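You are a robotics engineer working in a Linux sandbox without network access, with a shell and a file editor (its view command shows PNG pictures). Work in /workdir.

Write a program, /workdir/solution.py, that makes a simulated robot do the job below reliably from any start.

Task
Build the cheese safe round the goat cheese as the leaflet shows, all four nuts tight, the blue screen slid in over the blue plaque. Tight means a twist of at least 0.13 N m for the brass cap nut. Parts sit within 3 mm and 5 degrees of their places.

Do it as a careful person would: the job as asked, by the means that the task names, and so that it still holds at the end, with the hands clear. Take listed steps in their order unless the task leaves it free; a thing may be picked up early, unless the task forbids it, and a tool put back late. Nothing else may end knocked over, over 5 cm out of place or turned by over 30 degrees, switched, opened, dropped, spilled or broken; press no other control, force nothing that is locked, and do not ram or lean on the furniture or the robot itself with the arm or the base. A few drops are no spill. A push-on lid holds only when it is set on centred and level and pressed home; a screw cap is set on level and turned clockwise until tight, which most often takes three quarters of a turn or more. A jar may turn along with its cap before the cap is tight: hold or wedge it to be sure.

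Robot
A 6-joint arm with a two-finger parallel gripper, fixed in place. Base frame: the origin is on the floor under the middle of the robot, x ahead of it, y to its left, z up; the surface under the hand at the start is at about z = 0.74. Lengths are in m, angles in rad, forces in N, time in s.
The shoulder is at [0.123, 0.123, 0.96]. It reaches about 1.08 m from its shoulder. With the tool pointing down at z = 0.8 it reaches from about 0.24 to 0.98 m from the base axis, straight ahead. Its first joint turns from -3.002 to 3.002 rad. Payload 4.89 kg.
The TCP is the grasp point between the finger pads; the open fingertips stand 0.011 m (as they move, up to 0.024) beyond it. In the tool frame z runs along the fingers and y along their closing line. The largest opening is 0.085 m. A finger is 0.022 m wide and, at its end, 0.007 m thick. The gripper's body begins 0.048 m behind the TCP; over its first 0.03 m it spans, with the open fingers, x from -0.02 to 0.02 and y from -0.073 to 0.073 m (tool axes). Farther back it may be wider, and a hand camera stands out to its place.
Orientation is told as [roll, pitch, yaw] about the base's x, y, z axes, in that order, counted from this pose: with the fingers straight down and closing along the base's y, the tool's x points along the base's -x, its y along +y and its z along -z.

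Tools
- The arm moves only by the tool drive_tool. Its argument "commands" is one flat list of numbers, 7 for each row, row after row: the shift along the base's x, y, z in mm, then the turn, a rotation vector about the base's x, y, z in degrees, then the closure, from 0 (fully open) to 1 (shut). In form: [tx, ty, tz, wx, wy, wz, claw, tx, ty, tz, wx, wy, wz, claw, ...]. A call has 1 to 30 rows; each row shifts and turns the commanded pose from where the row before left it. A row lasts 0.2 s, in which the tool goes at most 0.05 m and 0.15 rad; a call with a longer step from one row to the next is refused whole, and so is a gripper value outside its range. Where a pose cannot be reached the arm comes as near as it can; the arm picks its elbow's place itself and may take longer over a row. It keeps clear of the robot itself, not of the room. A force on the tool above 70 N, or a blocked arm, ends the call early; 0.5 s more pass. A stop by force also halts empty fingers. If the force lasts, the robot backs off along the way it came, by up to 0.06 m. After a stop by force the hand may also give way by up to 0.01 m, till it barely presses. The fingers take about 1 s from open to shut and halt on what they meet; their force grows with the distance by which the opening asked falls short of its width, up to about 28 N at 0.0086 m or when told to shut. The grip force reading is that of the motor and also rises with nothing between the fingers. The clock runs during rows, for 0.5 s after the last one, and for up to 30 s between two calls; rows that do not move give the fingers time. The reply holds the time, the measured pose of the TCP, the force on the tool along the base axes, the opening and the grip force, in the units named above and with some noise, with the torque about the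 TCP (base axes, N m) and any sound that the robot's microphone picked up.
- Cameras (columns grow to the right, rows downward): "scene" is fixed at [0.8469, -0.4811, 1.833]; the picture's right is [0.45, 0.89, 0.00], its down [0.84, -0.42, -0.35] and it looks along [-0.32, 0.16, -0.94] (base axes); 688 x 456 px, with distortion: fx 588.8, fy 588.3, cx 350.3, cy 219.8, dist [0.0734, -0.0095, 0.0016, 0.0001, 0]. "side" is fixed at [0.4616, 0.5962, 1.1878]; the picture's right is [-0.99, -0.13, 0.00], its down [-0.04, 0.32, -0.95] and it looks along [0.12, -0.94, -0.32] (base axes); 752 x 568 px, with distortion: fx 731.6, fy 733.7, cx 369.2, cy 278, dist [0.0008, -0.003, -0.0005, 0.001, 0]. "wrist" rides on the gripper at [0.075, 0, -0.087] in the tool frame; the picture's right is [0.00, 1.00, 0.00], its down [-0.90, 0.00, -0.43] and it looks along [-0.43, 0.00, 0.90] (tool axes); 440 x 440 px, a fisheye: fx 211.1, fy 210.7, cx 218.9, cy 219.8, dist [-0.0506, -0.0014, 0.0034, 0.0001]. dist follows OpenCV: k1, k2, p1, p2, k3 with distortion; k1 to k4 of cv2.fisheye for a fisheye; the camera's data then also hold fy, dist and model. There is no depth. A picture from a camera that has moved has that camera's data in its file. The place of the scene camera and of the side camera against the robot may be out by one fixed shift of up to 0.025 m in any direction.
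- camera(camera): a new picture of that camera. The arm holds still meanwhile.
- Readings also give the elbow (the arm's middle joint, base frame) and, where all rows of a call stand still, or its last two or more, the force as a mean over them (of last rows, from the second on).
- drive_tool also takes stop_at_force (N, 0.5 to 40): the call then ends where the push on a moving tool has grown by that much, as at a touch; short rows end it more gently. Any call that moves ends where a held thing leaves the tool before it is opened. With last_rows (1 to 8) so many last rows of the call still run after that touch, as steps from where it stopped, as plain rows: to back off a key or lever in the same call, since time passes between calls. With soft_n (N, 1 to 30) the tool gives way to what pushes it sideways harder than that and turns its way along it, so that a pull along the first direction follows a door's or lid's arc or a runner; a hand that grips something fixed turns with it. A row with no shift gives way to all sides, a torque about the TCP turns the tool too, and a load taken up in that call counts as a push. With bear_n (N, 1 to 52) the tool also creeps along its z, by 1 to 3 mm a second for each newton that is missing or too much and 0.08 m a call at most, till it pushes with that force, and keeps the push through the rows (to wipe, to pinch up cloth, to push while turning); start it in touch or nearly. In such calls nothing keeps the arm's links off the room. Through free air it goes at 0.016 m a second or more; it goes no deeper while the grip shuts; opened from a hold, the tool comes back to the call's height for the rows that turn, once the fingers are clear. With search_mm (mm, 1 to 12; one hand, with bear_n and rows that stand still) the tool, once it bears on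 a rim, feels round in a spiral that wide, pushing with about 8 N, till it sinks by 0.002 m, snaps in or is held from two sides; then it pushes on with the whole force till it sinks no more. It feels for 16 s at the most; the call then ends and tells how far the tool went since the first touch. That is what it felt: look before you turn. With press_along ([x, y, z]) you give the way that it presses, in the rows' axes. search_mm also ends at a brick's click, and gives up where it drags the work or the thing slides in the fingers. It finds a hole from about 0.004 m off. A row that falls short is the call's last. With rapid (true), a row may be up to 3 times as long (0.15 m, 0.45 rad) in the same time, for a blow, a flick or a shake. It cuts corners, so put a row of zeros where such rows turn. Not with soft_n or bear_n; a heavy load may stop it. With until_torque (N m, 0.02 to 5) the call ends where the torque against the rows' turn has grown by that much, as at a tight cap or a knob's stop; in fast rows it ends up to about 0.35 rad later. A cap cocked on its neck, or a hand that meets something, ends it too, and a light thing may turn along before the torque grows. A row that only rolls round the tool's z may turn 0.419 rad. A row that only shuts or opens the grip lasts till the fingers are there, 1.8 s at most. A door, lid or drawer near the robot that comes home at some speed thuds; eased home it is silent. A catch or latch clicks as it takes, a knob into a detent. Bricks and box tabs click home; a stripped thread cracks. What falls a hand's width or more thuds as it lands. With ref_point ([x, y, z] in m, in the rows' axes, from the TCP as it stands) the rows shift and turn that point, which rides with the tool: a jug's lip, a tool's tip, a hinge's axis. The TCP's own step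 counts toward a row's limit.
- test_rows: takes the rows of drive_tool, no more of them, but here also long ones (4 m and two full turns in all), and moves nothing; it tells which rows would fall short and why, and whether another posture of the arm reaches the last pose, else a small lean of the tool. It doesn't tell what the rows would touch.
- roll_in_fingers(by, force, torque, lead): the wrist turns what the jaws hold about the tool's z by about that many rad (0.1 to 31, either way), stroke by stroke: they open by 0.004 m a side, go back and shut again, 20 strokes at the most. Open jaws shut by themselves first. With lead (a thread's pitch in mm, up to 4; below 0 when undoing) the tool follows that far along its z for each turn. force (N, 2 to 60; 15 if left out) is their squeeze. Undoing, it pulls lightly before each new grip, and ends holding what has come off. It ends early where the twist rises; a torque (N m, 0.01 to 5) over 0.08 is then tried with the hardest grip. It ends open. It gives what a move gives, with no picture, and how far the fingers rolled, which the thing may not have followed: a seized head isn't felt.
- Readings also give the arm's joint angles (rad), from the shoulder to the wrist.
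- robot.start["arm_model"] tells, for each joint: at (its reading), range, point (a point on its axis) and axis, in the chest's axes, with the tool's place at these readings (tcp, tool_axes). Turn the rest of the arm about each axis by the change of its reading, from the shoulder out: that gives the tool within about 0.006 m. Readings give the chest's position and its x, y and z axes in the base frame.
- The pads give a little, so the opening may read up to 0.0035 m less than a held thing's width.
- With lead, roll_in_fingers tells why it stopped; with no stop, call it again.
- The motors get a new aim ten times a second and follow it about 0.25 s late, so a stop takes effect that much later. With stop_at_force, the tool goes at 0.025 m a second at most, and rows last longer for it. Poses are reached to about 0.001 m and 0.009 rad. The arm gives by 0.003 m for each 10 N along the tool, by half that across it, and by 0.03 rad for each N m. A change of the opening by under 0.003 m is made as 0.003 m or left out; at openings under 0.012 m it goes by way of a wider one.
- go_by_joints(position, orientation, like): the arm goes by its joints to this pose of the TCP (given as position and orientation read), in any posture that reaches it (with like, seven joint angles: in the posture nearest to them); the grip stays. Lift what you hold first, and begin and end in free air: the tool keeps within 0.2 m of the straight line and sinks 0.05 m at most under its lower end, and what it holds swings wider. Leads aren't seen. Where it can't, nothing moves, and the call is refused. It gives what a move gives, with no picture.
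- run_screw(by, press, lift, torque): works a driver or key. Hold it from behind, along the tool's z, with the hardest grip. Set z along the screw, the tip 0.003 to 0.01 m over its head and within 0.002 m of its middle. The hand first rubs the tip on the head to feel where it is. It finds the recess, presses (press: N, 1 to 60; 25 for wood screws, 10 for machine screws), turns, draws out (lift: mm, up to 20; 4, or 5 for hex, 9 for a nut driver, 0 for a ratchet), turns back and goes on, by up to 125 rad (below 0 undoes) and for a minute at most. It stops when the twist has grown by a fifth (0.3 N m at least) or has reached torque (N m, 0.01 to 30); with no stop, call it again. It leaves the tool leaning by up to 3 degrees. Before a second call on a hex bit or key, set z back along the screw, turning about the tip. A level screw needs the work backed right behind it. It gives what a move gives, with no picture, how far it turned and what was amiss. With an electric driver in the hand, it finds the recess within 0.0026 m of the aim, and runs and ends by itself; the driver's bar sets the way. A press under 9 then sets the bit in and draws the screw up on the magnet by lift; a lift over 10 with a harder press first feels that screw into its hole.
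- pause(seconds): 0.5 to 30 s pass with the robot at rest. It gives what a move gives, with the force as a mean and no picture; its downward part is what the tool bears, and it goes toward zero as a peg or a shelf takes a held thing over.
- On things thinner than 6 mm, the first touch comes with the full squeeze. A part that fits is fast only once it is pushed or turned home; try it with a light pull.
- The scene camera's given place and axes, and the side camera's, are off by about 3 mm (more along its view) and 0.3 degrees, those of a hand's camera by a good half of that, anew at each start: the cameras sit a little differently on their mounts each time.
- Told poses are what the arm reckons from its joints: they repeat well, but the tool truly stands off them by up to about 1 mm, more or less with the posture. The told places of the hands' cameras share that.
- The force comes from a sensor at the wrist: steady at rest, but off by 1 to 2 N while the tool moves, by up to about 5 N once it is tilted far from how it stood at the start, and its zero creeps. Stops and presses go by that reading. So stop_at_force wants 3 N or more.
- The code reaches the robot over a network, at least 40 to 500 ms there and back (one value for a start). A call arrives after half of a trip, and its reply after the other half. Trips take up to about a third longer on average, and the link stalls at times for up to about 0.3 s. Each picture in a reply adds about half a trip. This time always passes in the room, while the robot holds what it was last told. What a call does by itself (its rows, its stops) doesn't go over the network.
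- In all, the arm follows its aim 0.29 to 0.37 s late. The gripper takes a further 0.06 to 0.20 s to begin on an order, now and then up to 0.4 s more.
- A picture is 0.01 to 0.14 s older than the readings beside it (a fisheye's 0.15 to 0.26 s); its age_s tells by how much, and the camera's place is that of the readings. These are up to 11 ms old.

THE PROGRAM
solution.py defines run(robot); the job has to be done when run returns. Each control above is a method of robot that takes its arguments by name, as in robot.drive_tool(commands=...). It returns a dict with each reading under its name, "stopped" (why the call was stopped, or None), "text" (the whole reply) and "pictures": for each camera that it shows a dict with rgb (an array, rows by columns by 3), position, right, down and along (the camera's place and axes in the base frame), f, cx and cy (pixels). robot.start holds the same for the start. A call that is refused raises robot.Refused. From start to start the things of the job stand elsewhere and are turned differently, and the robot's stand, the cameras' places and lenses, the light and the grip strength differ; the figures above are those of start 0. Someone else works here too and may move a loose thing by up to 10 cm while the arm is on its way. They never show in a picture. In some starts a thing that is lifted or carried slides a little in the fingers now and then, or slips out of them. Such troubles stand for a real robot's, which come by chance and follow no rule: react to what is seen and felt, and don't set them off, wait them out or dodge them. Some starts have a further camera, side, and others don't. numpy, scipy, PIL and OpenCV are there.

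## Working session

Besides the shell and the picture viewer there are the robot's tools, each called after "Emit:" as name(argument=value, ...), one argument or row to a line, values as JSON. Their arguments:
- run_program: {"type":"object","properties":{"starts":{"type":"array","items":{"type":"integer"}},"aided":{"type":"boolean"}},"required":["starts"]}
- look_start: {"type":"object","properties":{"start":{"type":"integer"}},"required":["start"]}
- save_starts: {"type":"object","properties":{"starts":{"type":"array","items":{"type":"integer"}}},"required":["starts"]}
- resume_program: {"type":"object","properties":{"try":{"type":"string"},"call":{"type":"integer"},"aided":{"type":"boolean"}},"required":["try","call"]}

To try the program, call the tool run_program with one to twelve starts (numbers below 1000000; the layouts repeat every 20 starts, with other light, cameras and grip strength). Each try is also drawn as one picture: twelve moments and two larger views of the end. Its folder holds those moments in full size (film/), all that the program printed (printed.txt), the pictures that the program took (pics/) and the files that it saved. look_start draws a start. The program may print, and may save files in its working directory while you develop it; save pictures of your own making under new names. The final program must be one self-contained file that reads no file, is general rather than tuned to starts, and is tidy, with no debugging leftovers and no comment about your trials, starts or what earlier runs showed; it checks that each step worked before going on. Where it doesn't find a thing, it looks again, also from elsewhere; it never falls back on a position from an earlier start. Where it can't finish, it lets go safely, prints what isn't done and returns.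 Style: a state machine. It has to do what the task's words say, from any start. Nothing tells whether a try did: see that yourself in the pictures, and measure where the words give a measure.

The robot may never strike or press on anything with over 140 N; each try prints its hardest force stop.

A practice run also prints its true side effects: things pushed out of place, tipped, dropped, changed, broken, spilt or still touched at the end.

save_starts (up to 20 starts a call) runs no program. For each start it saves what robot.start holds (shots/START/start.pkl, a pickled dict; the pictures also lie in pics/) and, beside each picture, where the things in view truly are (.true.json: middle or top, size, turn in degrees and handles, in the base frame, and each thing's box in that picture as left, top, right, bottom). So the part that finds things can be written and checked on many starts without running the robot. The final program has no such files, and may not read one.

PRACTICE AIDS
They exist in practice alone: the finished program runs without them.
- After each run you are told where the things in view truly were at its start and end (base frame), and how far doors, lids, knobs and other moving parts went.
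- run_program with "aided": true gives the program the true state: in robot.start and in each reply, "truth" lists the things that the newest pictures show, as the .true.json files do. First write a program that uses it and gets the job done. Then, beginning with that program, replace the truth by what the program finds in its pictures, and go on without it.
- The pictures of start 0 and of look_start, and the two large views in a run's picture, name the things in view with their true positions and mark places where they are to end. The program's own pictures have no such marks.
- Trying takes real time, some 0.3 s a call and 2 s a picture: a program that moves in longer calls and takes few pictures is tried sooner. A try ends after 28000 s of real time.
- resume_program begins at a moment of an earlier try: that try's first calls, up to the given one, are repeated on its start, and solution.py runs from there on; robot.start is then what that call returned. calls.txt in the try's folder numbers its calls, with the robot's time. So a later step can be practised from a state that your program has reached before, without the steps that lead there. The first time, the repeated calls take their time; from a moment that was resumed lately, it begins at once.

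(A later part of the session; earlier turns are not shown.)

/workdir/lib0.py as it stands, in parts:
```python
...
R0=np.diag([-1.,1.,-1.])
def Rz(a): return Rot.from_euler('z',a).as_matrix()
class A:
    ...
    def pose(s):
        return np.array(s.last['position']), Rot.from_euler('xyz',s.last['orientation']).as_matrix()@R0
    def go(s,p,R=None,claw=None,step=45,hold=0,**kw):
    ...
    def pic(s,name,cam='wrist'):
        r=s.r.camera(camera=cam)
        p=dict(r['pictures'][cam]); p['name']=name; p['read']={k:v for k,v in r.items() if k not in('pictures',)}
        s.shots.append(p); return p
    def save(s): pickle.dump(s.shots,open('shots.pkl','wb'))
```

```bash
cd /workdir; cat > vw.py <<'E'
import pickle,sys,cv2,numpy as np
def load(f): return {p['name']:p for p in pickle.load(open(f,'rb'))}
def sheet(ims,out,cols=3,size=None):
    ims=[np.ascontiguousarray(i) for i in ims]
    if size: ims=[cv2.resize(i,(size,int(size*i.shape[0]/i.shape[1])),interpolation=cv2.INTER_CUBIC) for i in ims]
    h=max(i.shape[0] for i in ims); w=max(i.shape[1] for i in ims)
    ims=[np.pad(i,((0,h-i.shape[0]),(0,w-i.shape[1]),(0,0))) for i in ims]
    while len(ims)%cols: ims.append(np.zeros_like(ims[0]))
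    cv2.imwrite(out,np.vstack([np.hstack(ims[j:j+cols]) for j in range(0,len(ims),cols)])[:,:,::-1])
E
python3 -c "
from vw import *
S=load('runs/002_start0/shots.pkl')
sheet([S[n]['rgb'] for n in ['base0','baseo1','post0','post1','hold0','hold1']],'v/a.png',3,620)
sheet([S[n]['rgb'] for n in ['roof0','roof1','cheese0','nut0']],'v/b.png',2,700)
for n in ['base0','base1','base2','base3']:
    p=S[n]; print(p['position'],p['right'],p['down'],p['along'],p['f'],p['fy'],p['cx'],p['cy'],p['dist'])
import pickle
for i in range(0,20,3):
    p=pickle.load(open(f'shots/{i}/start.pkl','rb'))['pictures']['wrist'];print(p['position'],p['right'],p['down'],p['along'],p['f'],p['fy'],p['cx'],p['cy'],p['dist'])
"
```

```text
[ 0.5782 -0.2736  1.0177] [ 0.809  -0.5878  0.0026] [-0.5313 -0.7294  0.4309] [-0.2513 -0.3499 -0.9024] 211.1 210.7 218.9 219.8 [-0.0506 -0.0014  0.0034  0.0001]
[ 0.474  -0.2914  1.0175] [0.5839 0.8118 0.0055] [ 0.732  -0.5293  0.4291] [ 0.3513 -0.2465 -0.9033] 211.1 210.7 218.9 219.8 [-0.0506 -0.0014  0.0034  0.0001]
[ 0.4914 -0.3949  1.0179] [-0.8101  0.5862 -0.0014] [0.5299 0.7333 0.4259] [ 0.2507  0.3443 -0.9048] 211.1 210.7 218.9 219.8 [-0.0506 -0.0014  0.0034  0.0001]
[ 0.5767 -0.397   1.0172] [-0.8291 -0.5591 -0.001 ] [-0.5053  0.7486  0.4293] [-0.2394  0.3564 -0.9031] 211.1 210.7 218.9 219.8 [-0.0506 -0.0014  0.0034  0.0001]
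[ 0.5287 -0.1262  1.1566] [-2.9e-03  1.0e+00 -4.0e-04] [0.9017 0.0028 0.4322] [ 4.322e-01  8.000e-04 -9.017e-01] 211.1 210.7 218.9 219.8 [-0.0506 -0.0014  0.0034  0.0001]
[0.3832 0.4079 1.1682] [-1.6e-03  1.0e+00  4.0e-04] [0.9029 0.0013 0.4298] [ 0.4298  0.0011 -0.9029] 211.1 210.7 218.9 219.8 [-0.0506 -0.0014  0.0034  0.0001]
[ 0.3503 -0.1465  1.1729] [ 1.9e-03  1.0e+00 -2.0e-04] [ 0.9027 -0.0017  0.4303] [ 0.4303 -0.001  -0.9027] 211.1 210.7 218.9 219.8 [-0.0506 -0.0014  0.0034  0.0001]
[ 0.1904 -0.4438  1.0834] [7.e-04 1.e+00 4.e-04] [ 9.032e-01 -7.000e-04  4.293e-01] [ 4.293e-01  1.000e-04 -9.032e-01] 211.1 210.7 218.9 219.8 [-0.0506 -0.0014  0.0034  0.0001]
[-0.2153 -0.7637  1.1266] [-6.e-04  1.e+00 -2.e-04] [9.022e-01 7.000e-04 4.312e-01] [ 4.312e-01  1.000e-04 -9.022e-01] 211.1 210.7 218.9 219.8 [-0.0506 -0.0014  0.0034  0.0001]
[ 0.4448 -0.3352  1.0934] [-0.0015  1.      0.0015] [9.028e-01 7.000e-04 4.300e-01] [ 0.43    0.002  -0.9028] 211.1 210.7 218.9 219.8 [-0.0506 -0.0014  0.0034  0.0001]
[-0.025  -0.5586  1.1218] [ 1.5e-03  1.0e+00 -2.0e-04] [ 0.9026 -0.0012  0.4303] [ 4.303e-01 -8.000e-04 -9.026e-01] 211.1 210.7 218.9 219.8 [-0.0506 -0.0014  0.0034  0.0001]
```

View /workdir/v/a.png

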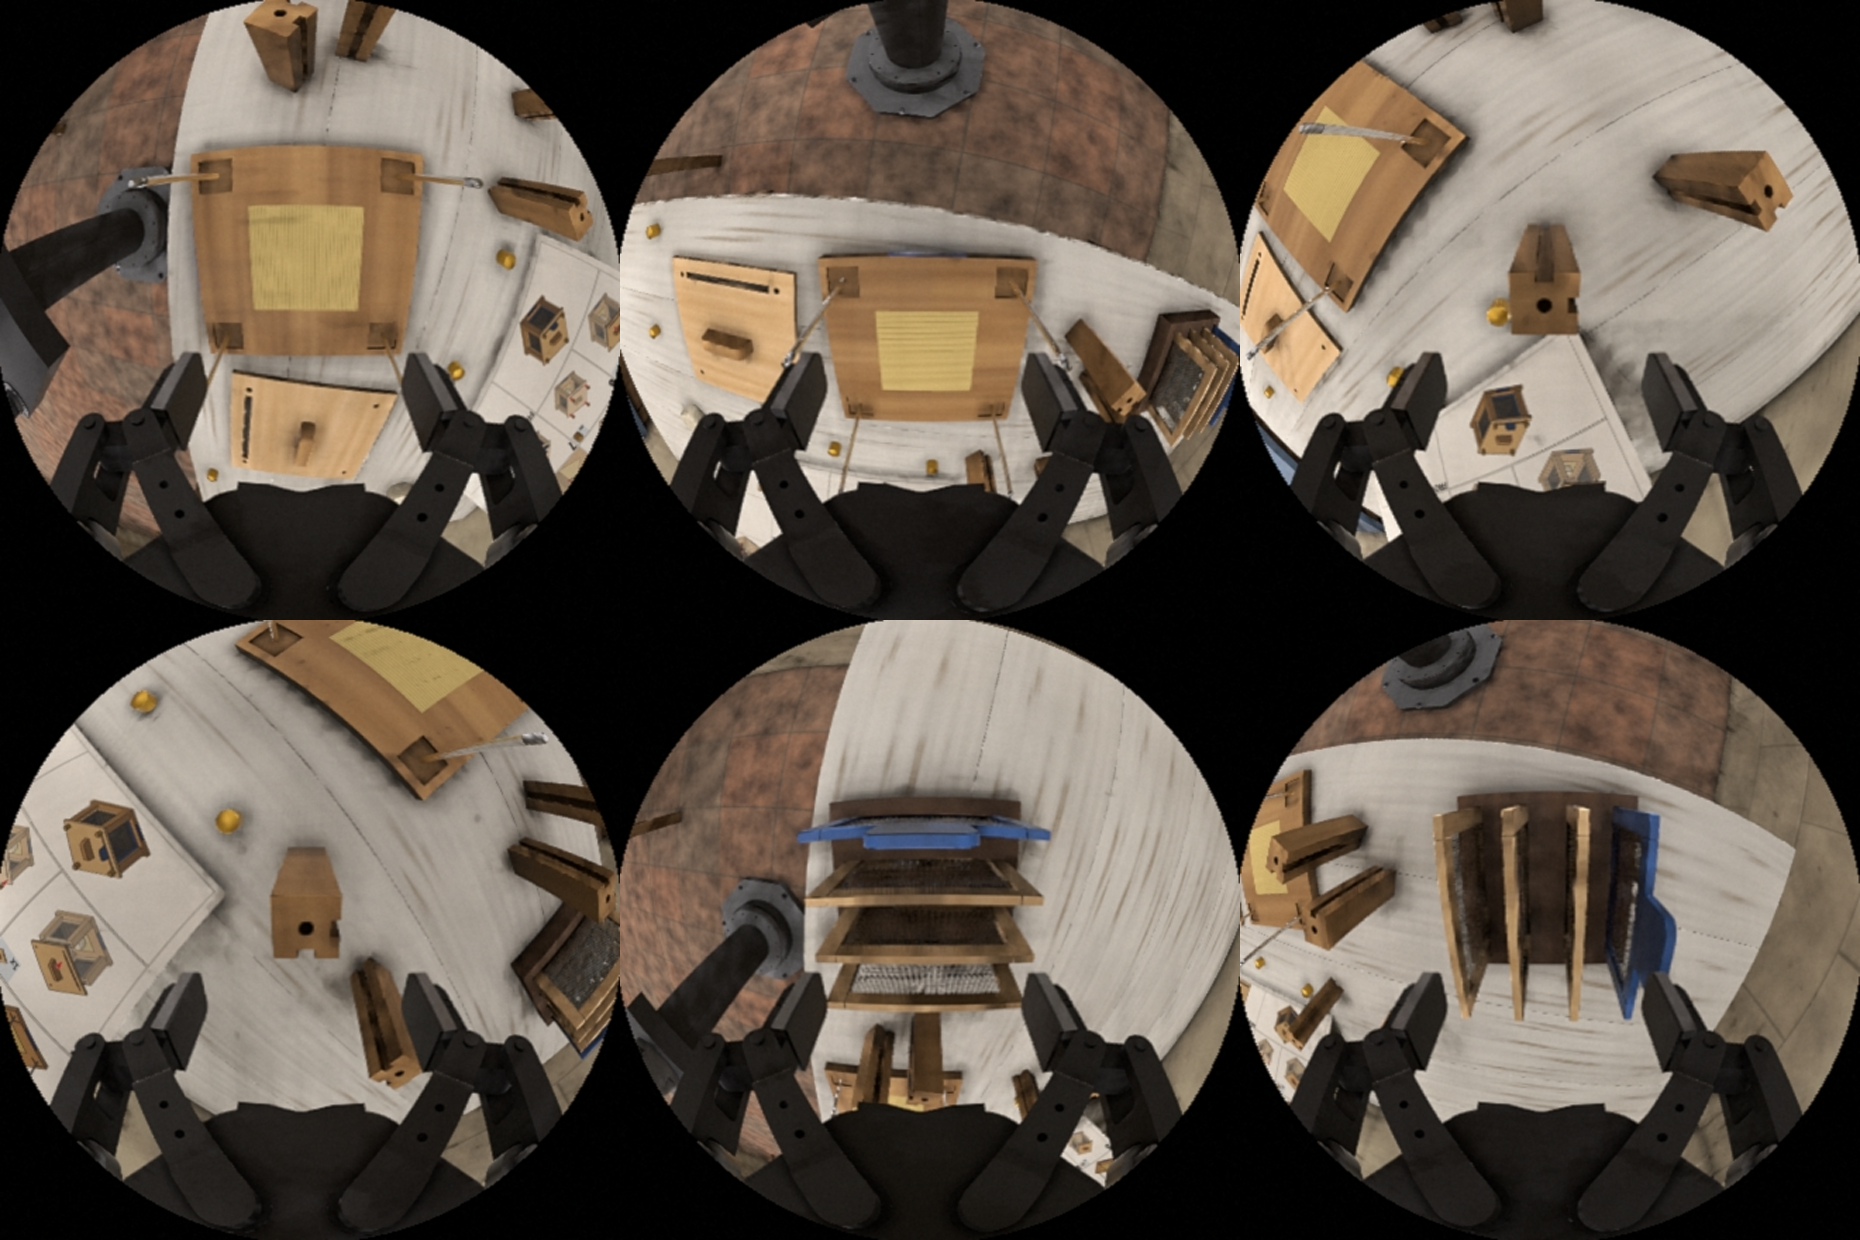

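View /workdir/v/b.png

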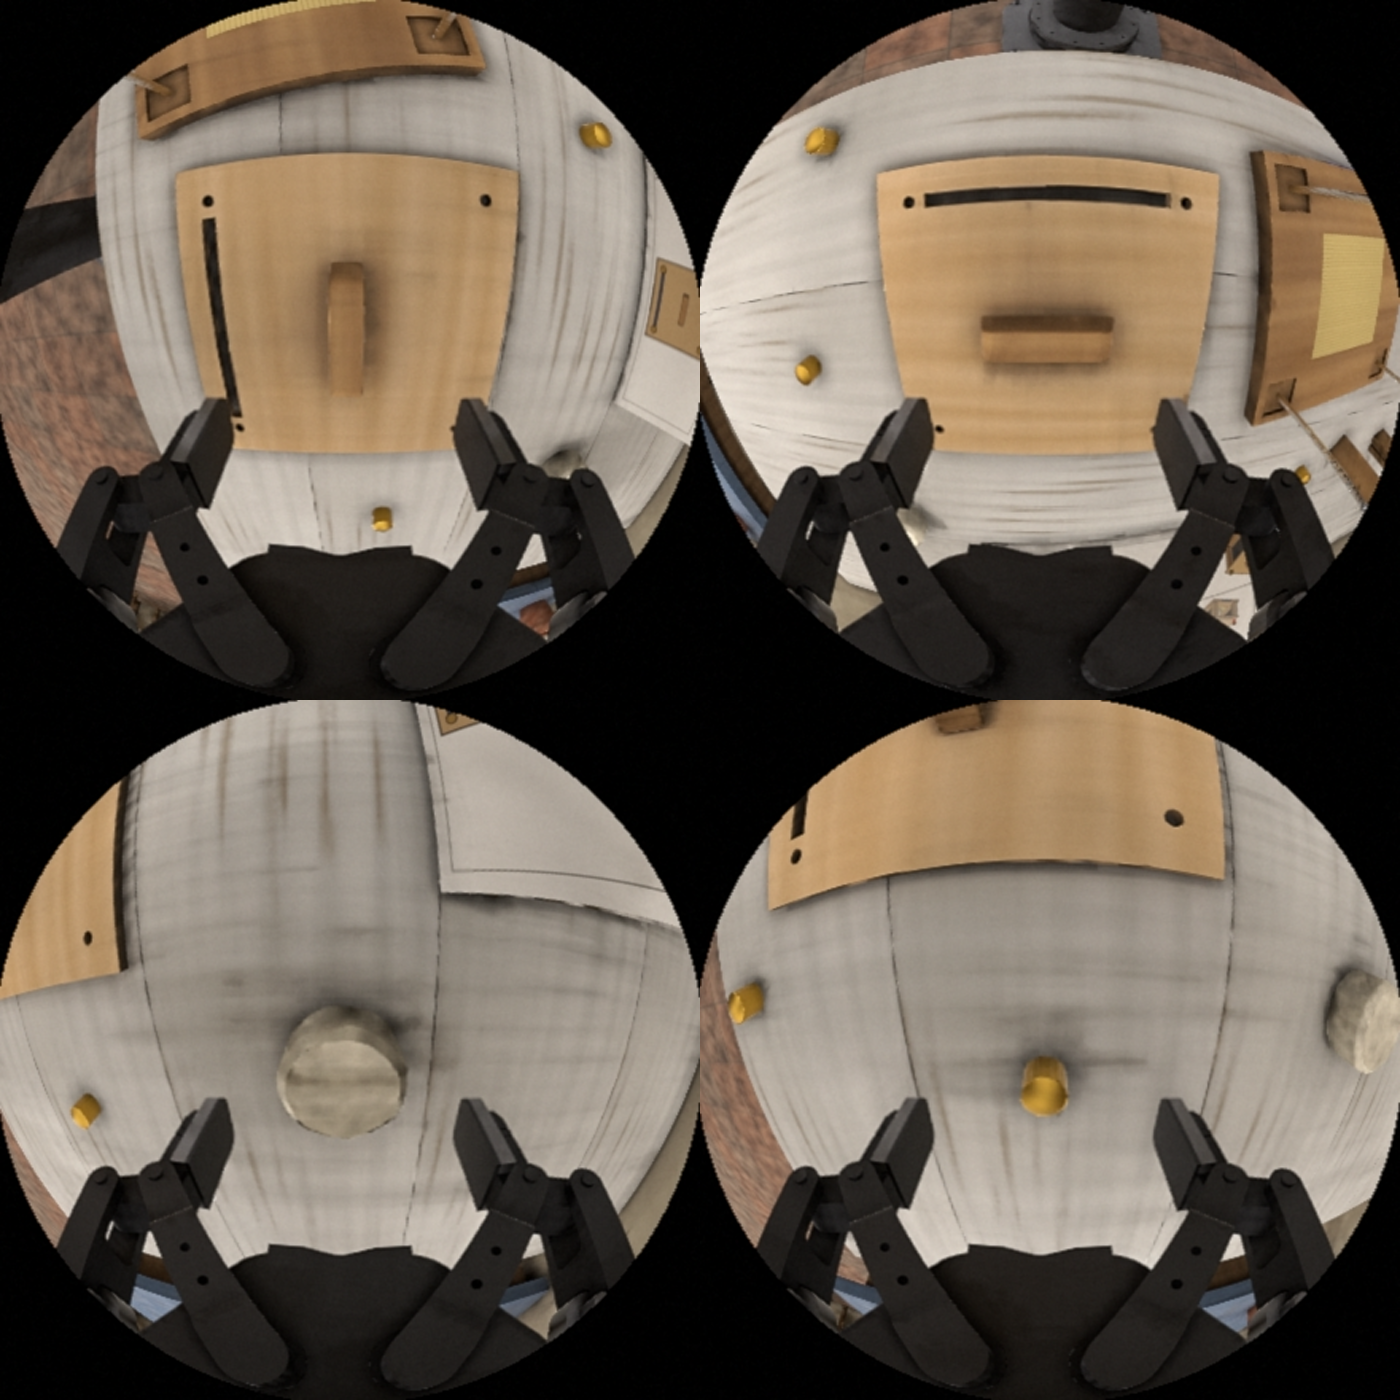

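```bash
cd /workdir; cat > cam0.py <<'E'
import numpy as np, cv2
def project(p,X):
    X=np.asarray(X,float); R=np.array([p['right'],p['down'],p['along']])
    c=(X-p['position'])@R.T; k=p['dist']
    if p['model']=='fisheye':
        r=np.hypot(c[...,0],c[...,1])+1e-12; t=np.arctan2(r,c[...,2]); t2=t*t
        td=t*(1+t2*(k[0]+t2*(k[1]+t2*(k[2]+t2*k[3])))); x=c[...,0]*td/r; y=c[...,1]*td/r
    else:
        a=c[...,0]/c[...,2]; b=c[...,1]/c[...,2]; r2=a*a+b*b; g=1+r2*(k[0]+r2*(k[1]+r2*k[4]))
        x=a*g+2*k[2]*a*b+k[3]*(r2+2*a*a); y=b*g+k[2]*(r2+2*b*b)+2*k[3]*a*b
    return np.stack([p['f']*x+p['cx'],p['fy']*y+p['cy']],-1)
def plane(p,o,ex,ey,hx,hy,res):
    xs=np.arange(-hx,hx+1e-9,res); ys=np.arange(hy,-hy-1e-9,-res)
    X=np.array(o)+xs[None,:,None]*np.array(ex)+ys[:,None,None]*np.array(ey)
    uv=project(p,X).astype(np.float32)
    return cv2.remap(p['rgb'],uv[...,0],uv[...,1],cv2.INTER_CUBIC)
def ortho(p,c,z,yaw,h,res,grid=None):
    a=np.radians(yaw); im=plane(p,[c[0],c[1],z],[np.cos(a),np.sin(a),0],[-np.sin(a),np.cos(a),0],h,h,res)
    return ticks(im,h,h,res,grid) if grid else im
def ticks(im,hx,hy,res,grid):
    im=im.copy()
    for i in range(-int(hx/grid),int(hx/grid)+1):
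        for j in range(-int(hy/grid),int(hy/grid)+1):
            cv2.circle(im,(int(round((hx+i*grid)/res)),int(round((hy-j*grid)/res))),1,(255,0,0) if i*j==0 else (0,255,255),-1)
    return im
E
python3 -c "
from vw import *
from cam0 import *
S=load('runs/002_start0/shots.pkl')
sheet([ortho(S[n],[0.534,-0.334],0.756,-126,0.12,0.0003,0.01) for n in ['base0','base2']]+[ortho(S[n],[0.38,-0.537],0.748,-136,0.12,0.0003,0.01) for n in ['roof0','roof1']],'v/a.png',2)
sheet([ortho(S[n],[0.751,-0.394],0.864,8,0.025,0.0001,0.005) for n in ['post0','post1','post2']],'v/b.png',3)
"
```

```text
(no output)
```

View /workdir/v/a.png

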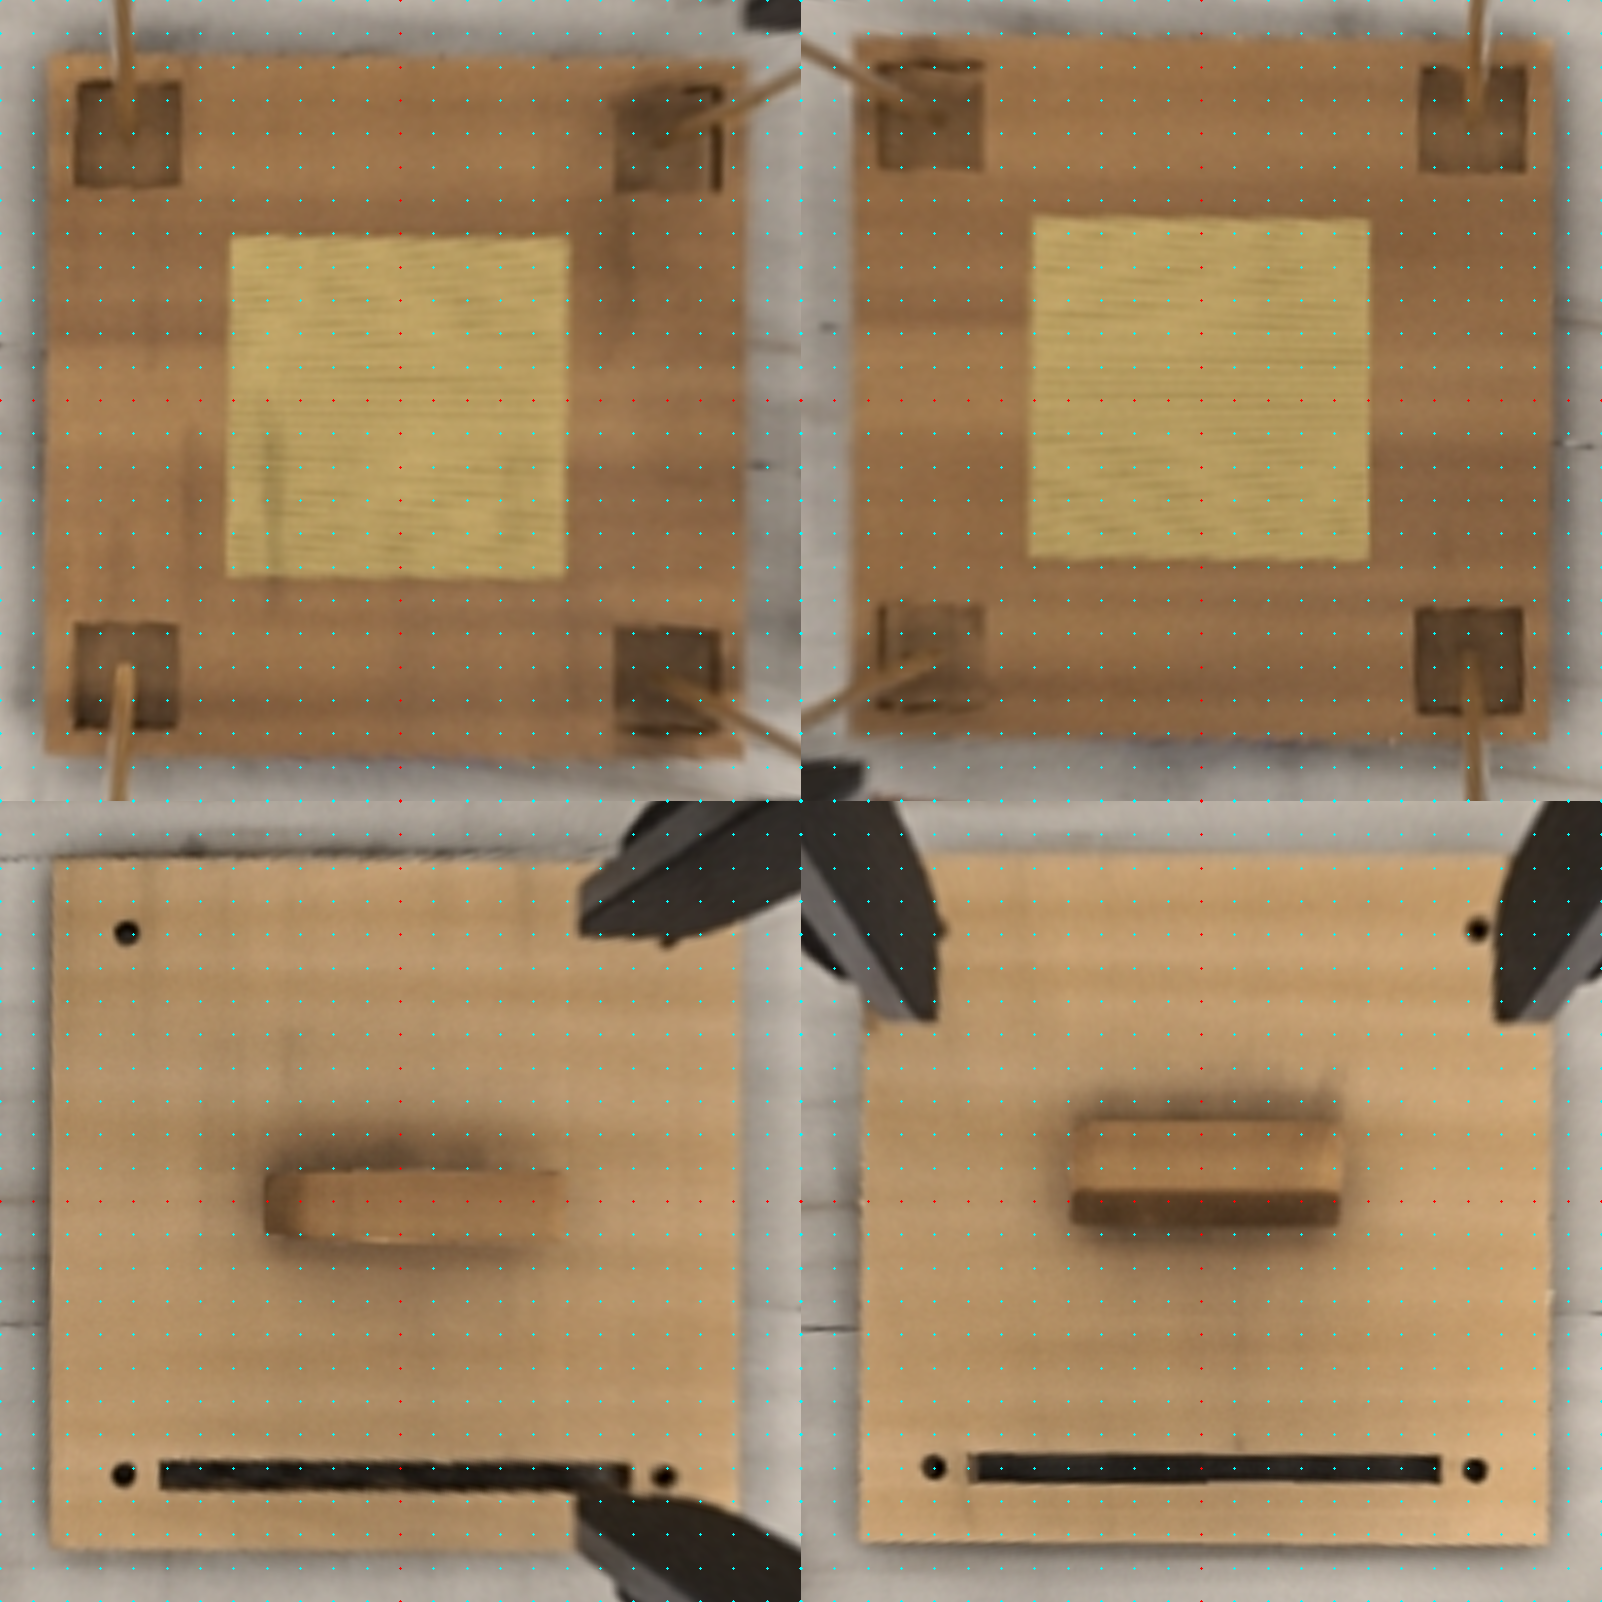

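View /workdir/v/b.png

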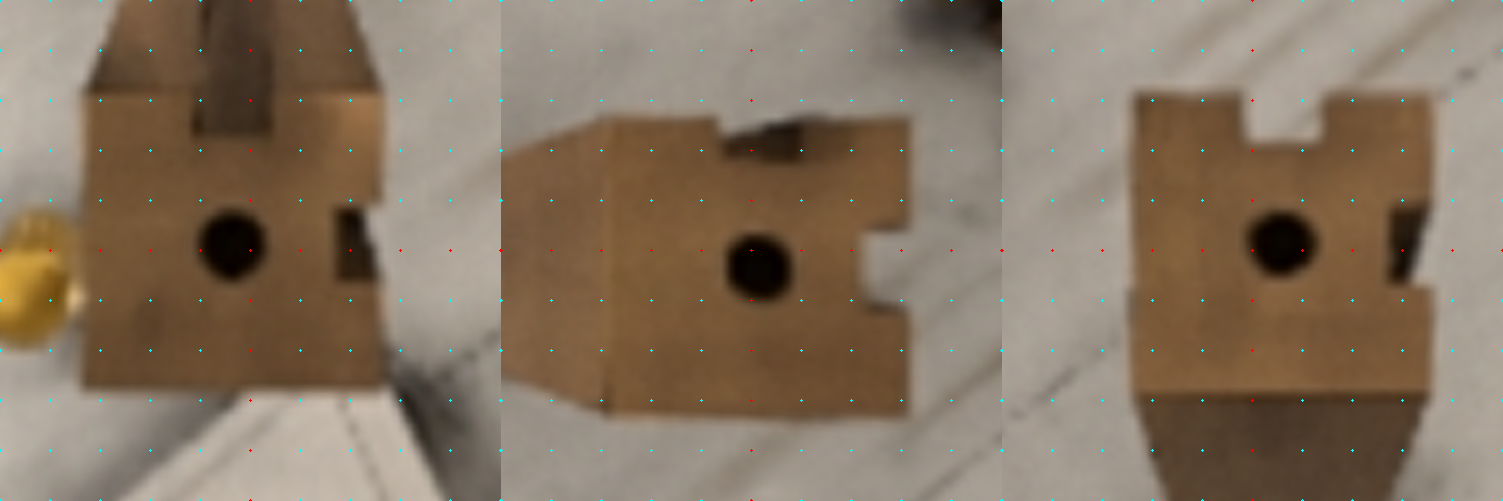

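```bash
cd /workdir; cat lib0.py > solution.py; cat >> solution.py <<'E'
def run(robot):
    a=A(robot)
    T=robot.start['truth']
    get=lambda n:[x for x in T if x['name']==n]
    a.go([0.52,0.15,1.0],Rz(np.radians(97))@R0,hold=2)
    for k in range(4):
        p=a.pic('rest%d'%k); print(p['position'],p['right'],p['along'])
    def step(d,w=(0,0,0),hold=1):
        a.last=robot.drive_tool(commands=[*d,*w,a.claw]+([0]*6+[a.claw])*hold); print(d,w,a.last['position'],a.last['orientation'],a.last['time'])
    for k in range(3): step([0,0,0])
    for k in range(5): step([0.3,0,0])
    for k in range(5): step([-0.3,0,0])
    for k in range(5): step([0,0.3,0])
    for k in range(5): step([0,0,0],[0.15,0,0])
    for k in range(5): step([0,0,0],[-0.15,0,0])
    for k in range(4): step([0,0,0],[0,0,0.15])
    for c in [0,0.25,0.5,0.7,0.8,0.9,1.0]:
        a.claw=c; a.last=robot.drive_tool(commands=[0]*6+[c]); print(c,a.last['gripper_width'],a.last['gripper_force'],a.last['time'],a.last['position'])
        a.pic('g%.2f'%c,'side'); a.pic('w%.2f'%c)
    a.go([0.52,0.15,1.0],Rz(np.radians(7))@R0,claw=0.7,hold=2); a.pic('gx','side')
    a.claw=0
    def look(name,c,z,yaw,off=0.0,tilt=0):
        R=Rz(np.radians(yaw))@Rot.from_euler('y',-tilt,degrees=True).as_matrix()@R0
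        p=np.array([c[0],c[1],z])+(Rz(np.radians(yaw))@R0)[:,0]*off
        p0,_=a.pose()
        a.go([p0[0],p0[1],max(p0[2],0.98)]); a.go([p[0],p[1],max(z,0.98)],R)
        a.go(p,R,hold=2); q=a.pic(name); print(name,np.round(p,4),a.last['position'],a.last['orientation'],a.last['joint angles'])
    h=get('screen holder')[0]
    look('h0',h['centre'],0.93,-123,0.12,25)
    look('h1',h['centre'],0.93,-33,0.12,25)
    b=get('cheese safe base')[0]
    look('b0',b['centre'],0.85,-36,0.19,35)
    look('b1',b['centre'],0.93,-36,0.15,20)
    r=get('slotted roof board')[0]
    look('r0',r['centre'],0.80,-46,0.11,35)
    n=get('brass cap nut')[2]
    look('n0',n['centre'],0.785,-46,0.01,40)
    a.go(np.array(a.last['position'])+[0,0,0.2])
    a.save()
E
```

```text
(no output)
```

Emit:
run_program(
  starts=[0],
  aided=true,
)

```text
start 0: the program ran to its end; ended at 107 s after 85 calls; force stops 0; side effects: none; picture: runs/003_start0/film.png
truly, at the start (base frame, m): cheese safe base middle [0.534, -0.334, 0.817], turned -126.0 degrees; grooved post middle [0.751, -0.394, 0.802], turned 8.0 degrees; grooved post middle [0.63, -0.18, 0.802], turned -70.0 degrees; grooved post middle [0.849, -0.318, 0.802], turned -121.0 degrees; grooved post middle [0.698, -0.185, 0.802], turned 131.0 degrees; fly screen middle [0.765, -0.085, 0.805], turned -33.0 degrees; fly screen middle [0.785, -0.053, 0.805], turned -33.0 degrees; fly screen middle [0.806, -0.021, 0.805], turned -33.0 degrees; blue sliding screen middle [0.827, 0.011, 0.824], turned -33.0 degrees; slotted roof board middle [0.38, -0.537, 0.758], turned -136.0 degrees; dry goat cheese middle [0.417, -0.797, 0.756], turned 143.0 degrees; brass cap nut middle [0.264, -0.693, 0.751], turned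 -140.0 degrees; brass cap nut middle [0.719, -0.459, 0.751], turned 135.0 degrees; brass cap nut middle [0.179, -0.54, 0.751], turned 160.0 degrees; brass cap nut middle [0.604, -0.558, 0.751], turned -9.0 degrees; screen holder middle [0.796, -0.037, 0.756], turned -123.0 degrees
truly, at the end (base frame, m): cheese safe base middle [0.534, -0.334, 0.817], turned -126.0 degrees; grooved post middle [0.751, -0.394, 0.802], turned 8.0 degrees; grooved post middle [0.63, -0.18, 0.802], turned -70.0 degrees; grooved post middle [0.849, -0.318, 0.802], turned -121.0 degrees; grooved post middle [0.698, -0.185, 0.802], turned 131.0 degrees; fly screen middle [0.765, -0.085, 0.805], turned -33.0 degrees; fly screen middle [0.785, -0.053, 0.805], turned -33.0 degrees; fly screen middle [0.806, -0.021, 0.805], turned -33.0 degrees; blue sliding screen middle [0.827, 0.011, 0.824], turned -33.0 degrees; slotted roof board middle [0.38, -0.537, 0.758], turned -136.0 degrees; dry goat cheese middle [0.417, -0.797, 0.756], turned 143.0 degrees; brass cap nut middle [0.264, -0.693, 0.751], turned -140.0 degrees; brass cap nut middle [0.719, -0.459, 0.751], turned 135.0 degrees; brass cap nut middle [0.179, -0.54, 0.751], turned 160.0 degrees; brass cap nut middle [0.604, -0.558, 0.751], turned -9.0 degrees
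5, 0.9997] [0.003, -0.002, 1.689] 22.5
[0, 0.3, 0] (0, 0, 0) [0.5202, 0.15, 0.9997] [0.003, -0.002, 1.689] 23.8
[0, 0.3, 0] (0, 0, 0) [0.5202, 0.15, 0.9997] [0.003, -0.002, 1.689] 25.1
[0, 0.3, 0] (0, 0, 0) [0.5206, 0.1509, 0.9994] [0.003, -0.002, 1.689] 26.5
[0, 0.3, 0] (0, 0, 0) [0.5206, 0.1509, 0.9994] [0.003, -0.002, 1.689] 27.8
[0, 0.3, 0] (0, 0, 0) [0.5206, 0.1509, 0.9994] [0.003, -0.002, 1.689] 29.1
[0, 0, 0] [0.15, 0, 0] [0.5206, 0.1509, 0.9994] [0.003, -0.002, 1.689] 30.4
[0, 0, 0] [0.15, 0, 0] [0.5206, 0.1509, 0.9994] [0.003, -0.002, 1.689] 31.9
[0, 0, 0] [0.15, 0, 0] [0.5196, 0.1512, 0.9993] [0.0, -0.009, 1.69] 33.2
[0, 0, 0] [0.15, 0, 0] [0.5196, 0.1513, 0.9993] [0.0, -0.009, 1.69] 34.5
[0, 0, 0] [0.15, 0, 0] [0.5196, 0.1513, 0.9993] [0.0, -0.009, 1.69] 35.8
[0, 0, 0] [-0.15, 0, 0] [0.5196, 0.1513, 0.9993] [0.0, -0.009, 1.69] 37.1
[0, 0, 0] [-0.15, 0, 0] [0.5196, 0.1513, 0.9993] [0.0, -0.009, 1.69] 38.5
[0, 0, 0] [-0.15, 0, 0] [0.5196, 0.1513, 0.9993] [0.0, -0.009, 1.69] 39.8
[0, 0, 0] [-0.15, 0, 0] [0.5196, 0.1513, 0.9993] [0.0, -0.009, 1.69] 41.1
[0, 0, 0] [-0.15, 0, 0] [0.52, 0.1511, 0.9994] [0.005, -0.002, 1.689] 42.4
[0, 0, 0] [0, 0, 0.15] [0.52, 0.1511, 0.9994] [0.003, -0.002, 1.698] 43.7
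[0, 0, 0] [0, 0, 0.15] [0.52, 0.1511, 0.9994] [0.003, -0.002, 1.698] 45.0
[0, 0, 0] [0, 0, 0.15] [0.52, 0.1511, 0.9994] [0.003, -0.002, 1.698] 46.4
[0, 0, 0] [0, 0, 0.15] [0.52, 0.1511, 0.9994] [0.003, -0.002, 1.698] 47.7
0 0.0851 0.1 48.8 [0.52, 0.1511, 0.9994]
0.25 0.0644 0.0 51.1 [0.52, 0.1511, 0.9994]
0.5 0.0423 0.1 53.4 [0.52, 0.1511, 0.9994]
0.7 0.0252 0.1 55.5 [0.52, 0.1511, 0.9994]
0.8 0.0171 0.0 57.7 [0.52, 0.1511, 0.9994]
0.9 0.0084 0.0 59.8 [0.52, 0.1511, 0.9994]
1.0 0.0 22.8 61.8 [0.52, 0.1511, 0.9994]
h0 [0.8614 0.0636 0.93  ] [0.8612, 0.0634, 0.9307] [0.003, -0.436, -2.145] [0.019, 1.058, 0.0, 0.497, 1.302, 1.93, 2.21]
h1 [0.6954 0.0284 0.93  ] [0.6955, 0.0277, 0.9298] [-0.003, -0.431, -0.576] [-0.093, 0.347, 0.0, 1.908, 2.639, 1.77, 0.445]
b0 [ 0.3803 -0.2223  0.85  ] [0.3803, -0.2218, 0.892] [0.0, -0.611, -0.635] [-1.152, -0.155, 0.0, 2.784, 3.175, 1.283, -0.436]
b1 [ 0.4126 -0.2458  0.93  ] [0.4111, -0.2462, 0.9297] [0.0, -0.351, -0.623] [-1.005, -0.178, 0.0, 2.45, 2.601, 1.443, -0.361]
r0 [ 0.3036 -0.4579  0.8   ] [0.3039, -0.4575, 0.8008] [0.0, -0.607, -0.799] [-1.532, 0.478, 0.0, 2.459, 3.414, 1.18, -0.637]
n0 [ 0.1721 -0.5328  0.785 ] [0.1721, -0.5329, 0.7847] [0.002, -0.698, -0.805] [-1.885, 0.571, 0.0, 2.375, 3.321, 0.967, -0.962]
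```

```bash
cd /workdir; head -20 runs/003_start0/printed.txt; python3 -c "
from vw import *
from cam0 import *
S=load('runs/003_start0/shots.pkl')
c=np.array([0.52,0.1511,0.9994])
def side(n,yaw):
    a=np.radians(yaw); im=plane(S[n],c+[0,0,0.05],[np.cos(a),np.sin(a),0],[0,0,1],0.13,0.1,0.0004)
    im=(255*(im/255.)**0.6).astype(np.uint8)
    return ticks(im,0.13,0.1,0.0004,0.01)
sheet([side(n,187) for n in ['g0.00','g0.50','g0.70','g0.80','g1.00','gx']],'v/a.png',3)
sheet([S[n]['rgb'] for n in ['h0','h1','b0','r0','n0','w0.80']],'v/b.png',3,620)
"
```

```text
[0.5301 0.0751 1.0867] [-0.9929 -0.1191  0.0033] [-0.0543  0.4285 -0.9019]
[0.5301 0.075  1.0867] [-0.9929 -0.1189  0.0032] [-0.0542  0.4284 -0.902 ]
[0.5301 0.075  1.0867] [-0.9929 -0.1189  0.0032] [-0.0542  0.4283 -0.902 ]
[0.5301 0.075  1.0867] [-0.9929 -0.1189  0.0032] [-0.0542  0.4283 -0.902 ]
[0, 0, 0] (0, 0, 0) [0.5201, 0.1497, 0.9995] [0.003, -0.002, 1.689] 6.6
[0, 0, 0] (0, 0, 0) [0.5201, 0.1497, 0.9995] [0.003, -0.002, 1.689] 7.9
[0, 0, 0] (0, 0, 0) [0.5201, 0.1497, 0.9995] [0.003, -0.002, 1.689] 9.3
[0.3, 0, 0] (0, 0, 0) [0.5201, 0.1498, 0.9995] [0.003, -0.002, 1.689] 10.6
[0.3, 0, 0] (0, 0, 0) [0.521, 0.1495, 0.9995] [0.003, -0.002, 1.689] 11.9
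[0.3, 0, 0] (0, 0, 0) [0.521, 0.1495, 0.9995] [0.003, -0.002, 1.689] 13.2
[0.3, 0, 0] (0, 0, 0) [0.521, 0.1495, 0.9995] [0.003, -0.002, 1.689] 14.6
[0.3, 0, 0] (0, 0, 0) [0.521, 0.1495, 0.9995] [0.003, -0.002, 1.689] 15.9
[-0.3, 0, 0] (0, 0, 0) [0.521, 0.1495, 0.9995] [0.003, -0.002, 1.689] 17.2
[-0.3, 0, 0] (0, 0, 0) [0.521, 0.1495, 0.9995] [0.003, -0.002, 1.689] 18.5
[-0.3, 0, 0] (0, 0, 0) [0.521, 0.1495, 0.9995] [0.003, -0.002, 1.689] 19.8
[-0.3, 0, 0] (0, 0, 0) [0.521, 0.1495, 0.9995] [0.003, -0.002, 1.689] 21.2
[-0.3, 0, 0] (0, 0, 0) [0.5201, 0.15, 0.9997] [0.003, -0.002, 1.689] 22.5
[0, 0.3, 0] (0, 0, 0) [0.5202, 0.15, 0.9997] [0.003, -0.002, 1.689] 23.8
[0, 0.3, 0] (0, 0, 0) [0.5202, 0.15, 0.9997] [0.003, -0.002, 1.689] 25.1
[0, 0.3, 0] (0, 0, 0) [0.5206, 0.1509, 0.9994] [0.003, -0.002, 1.689] 26.5
```

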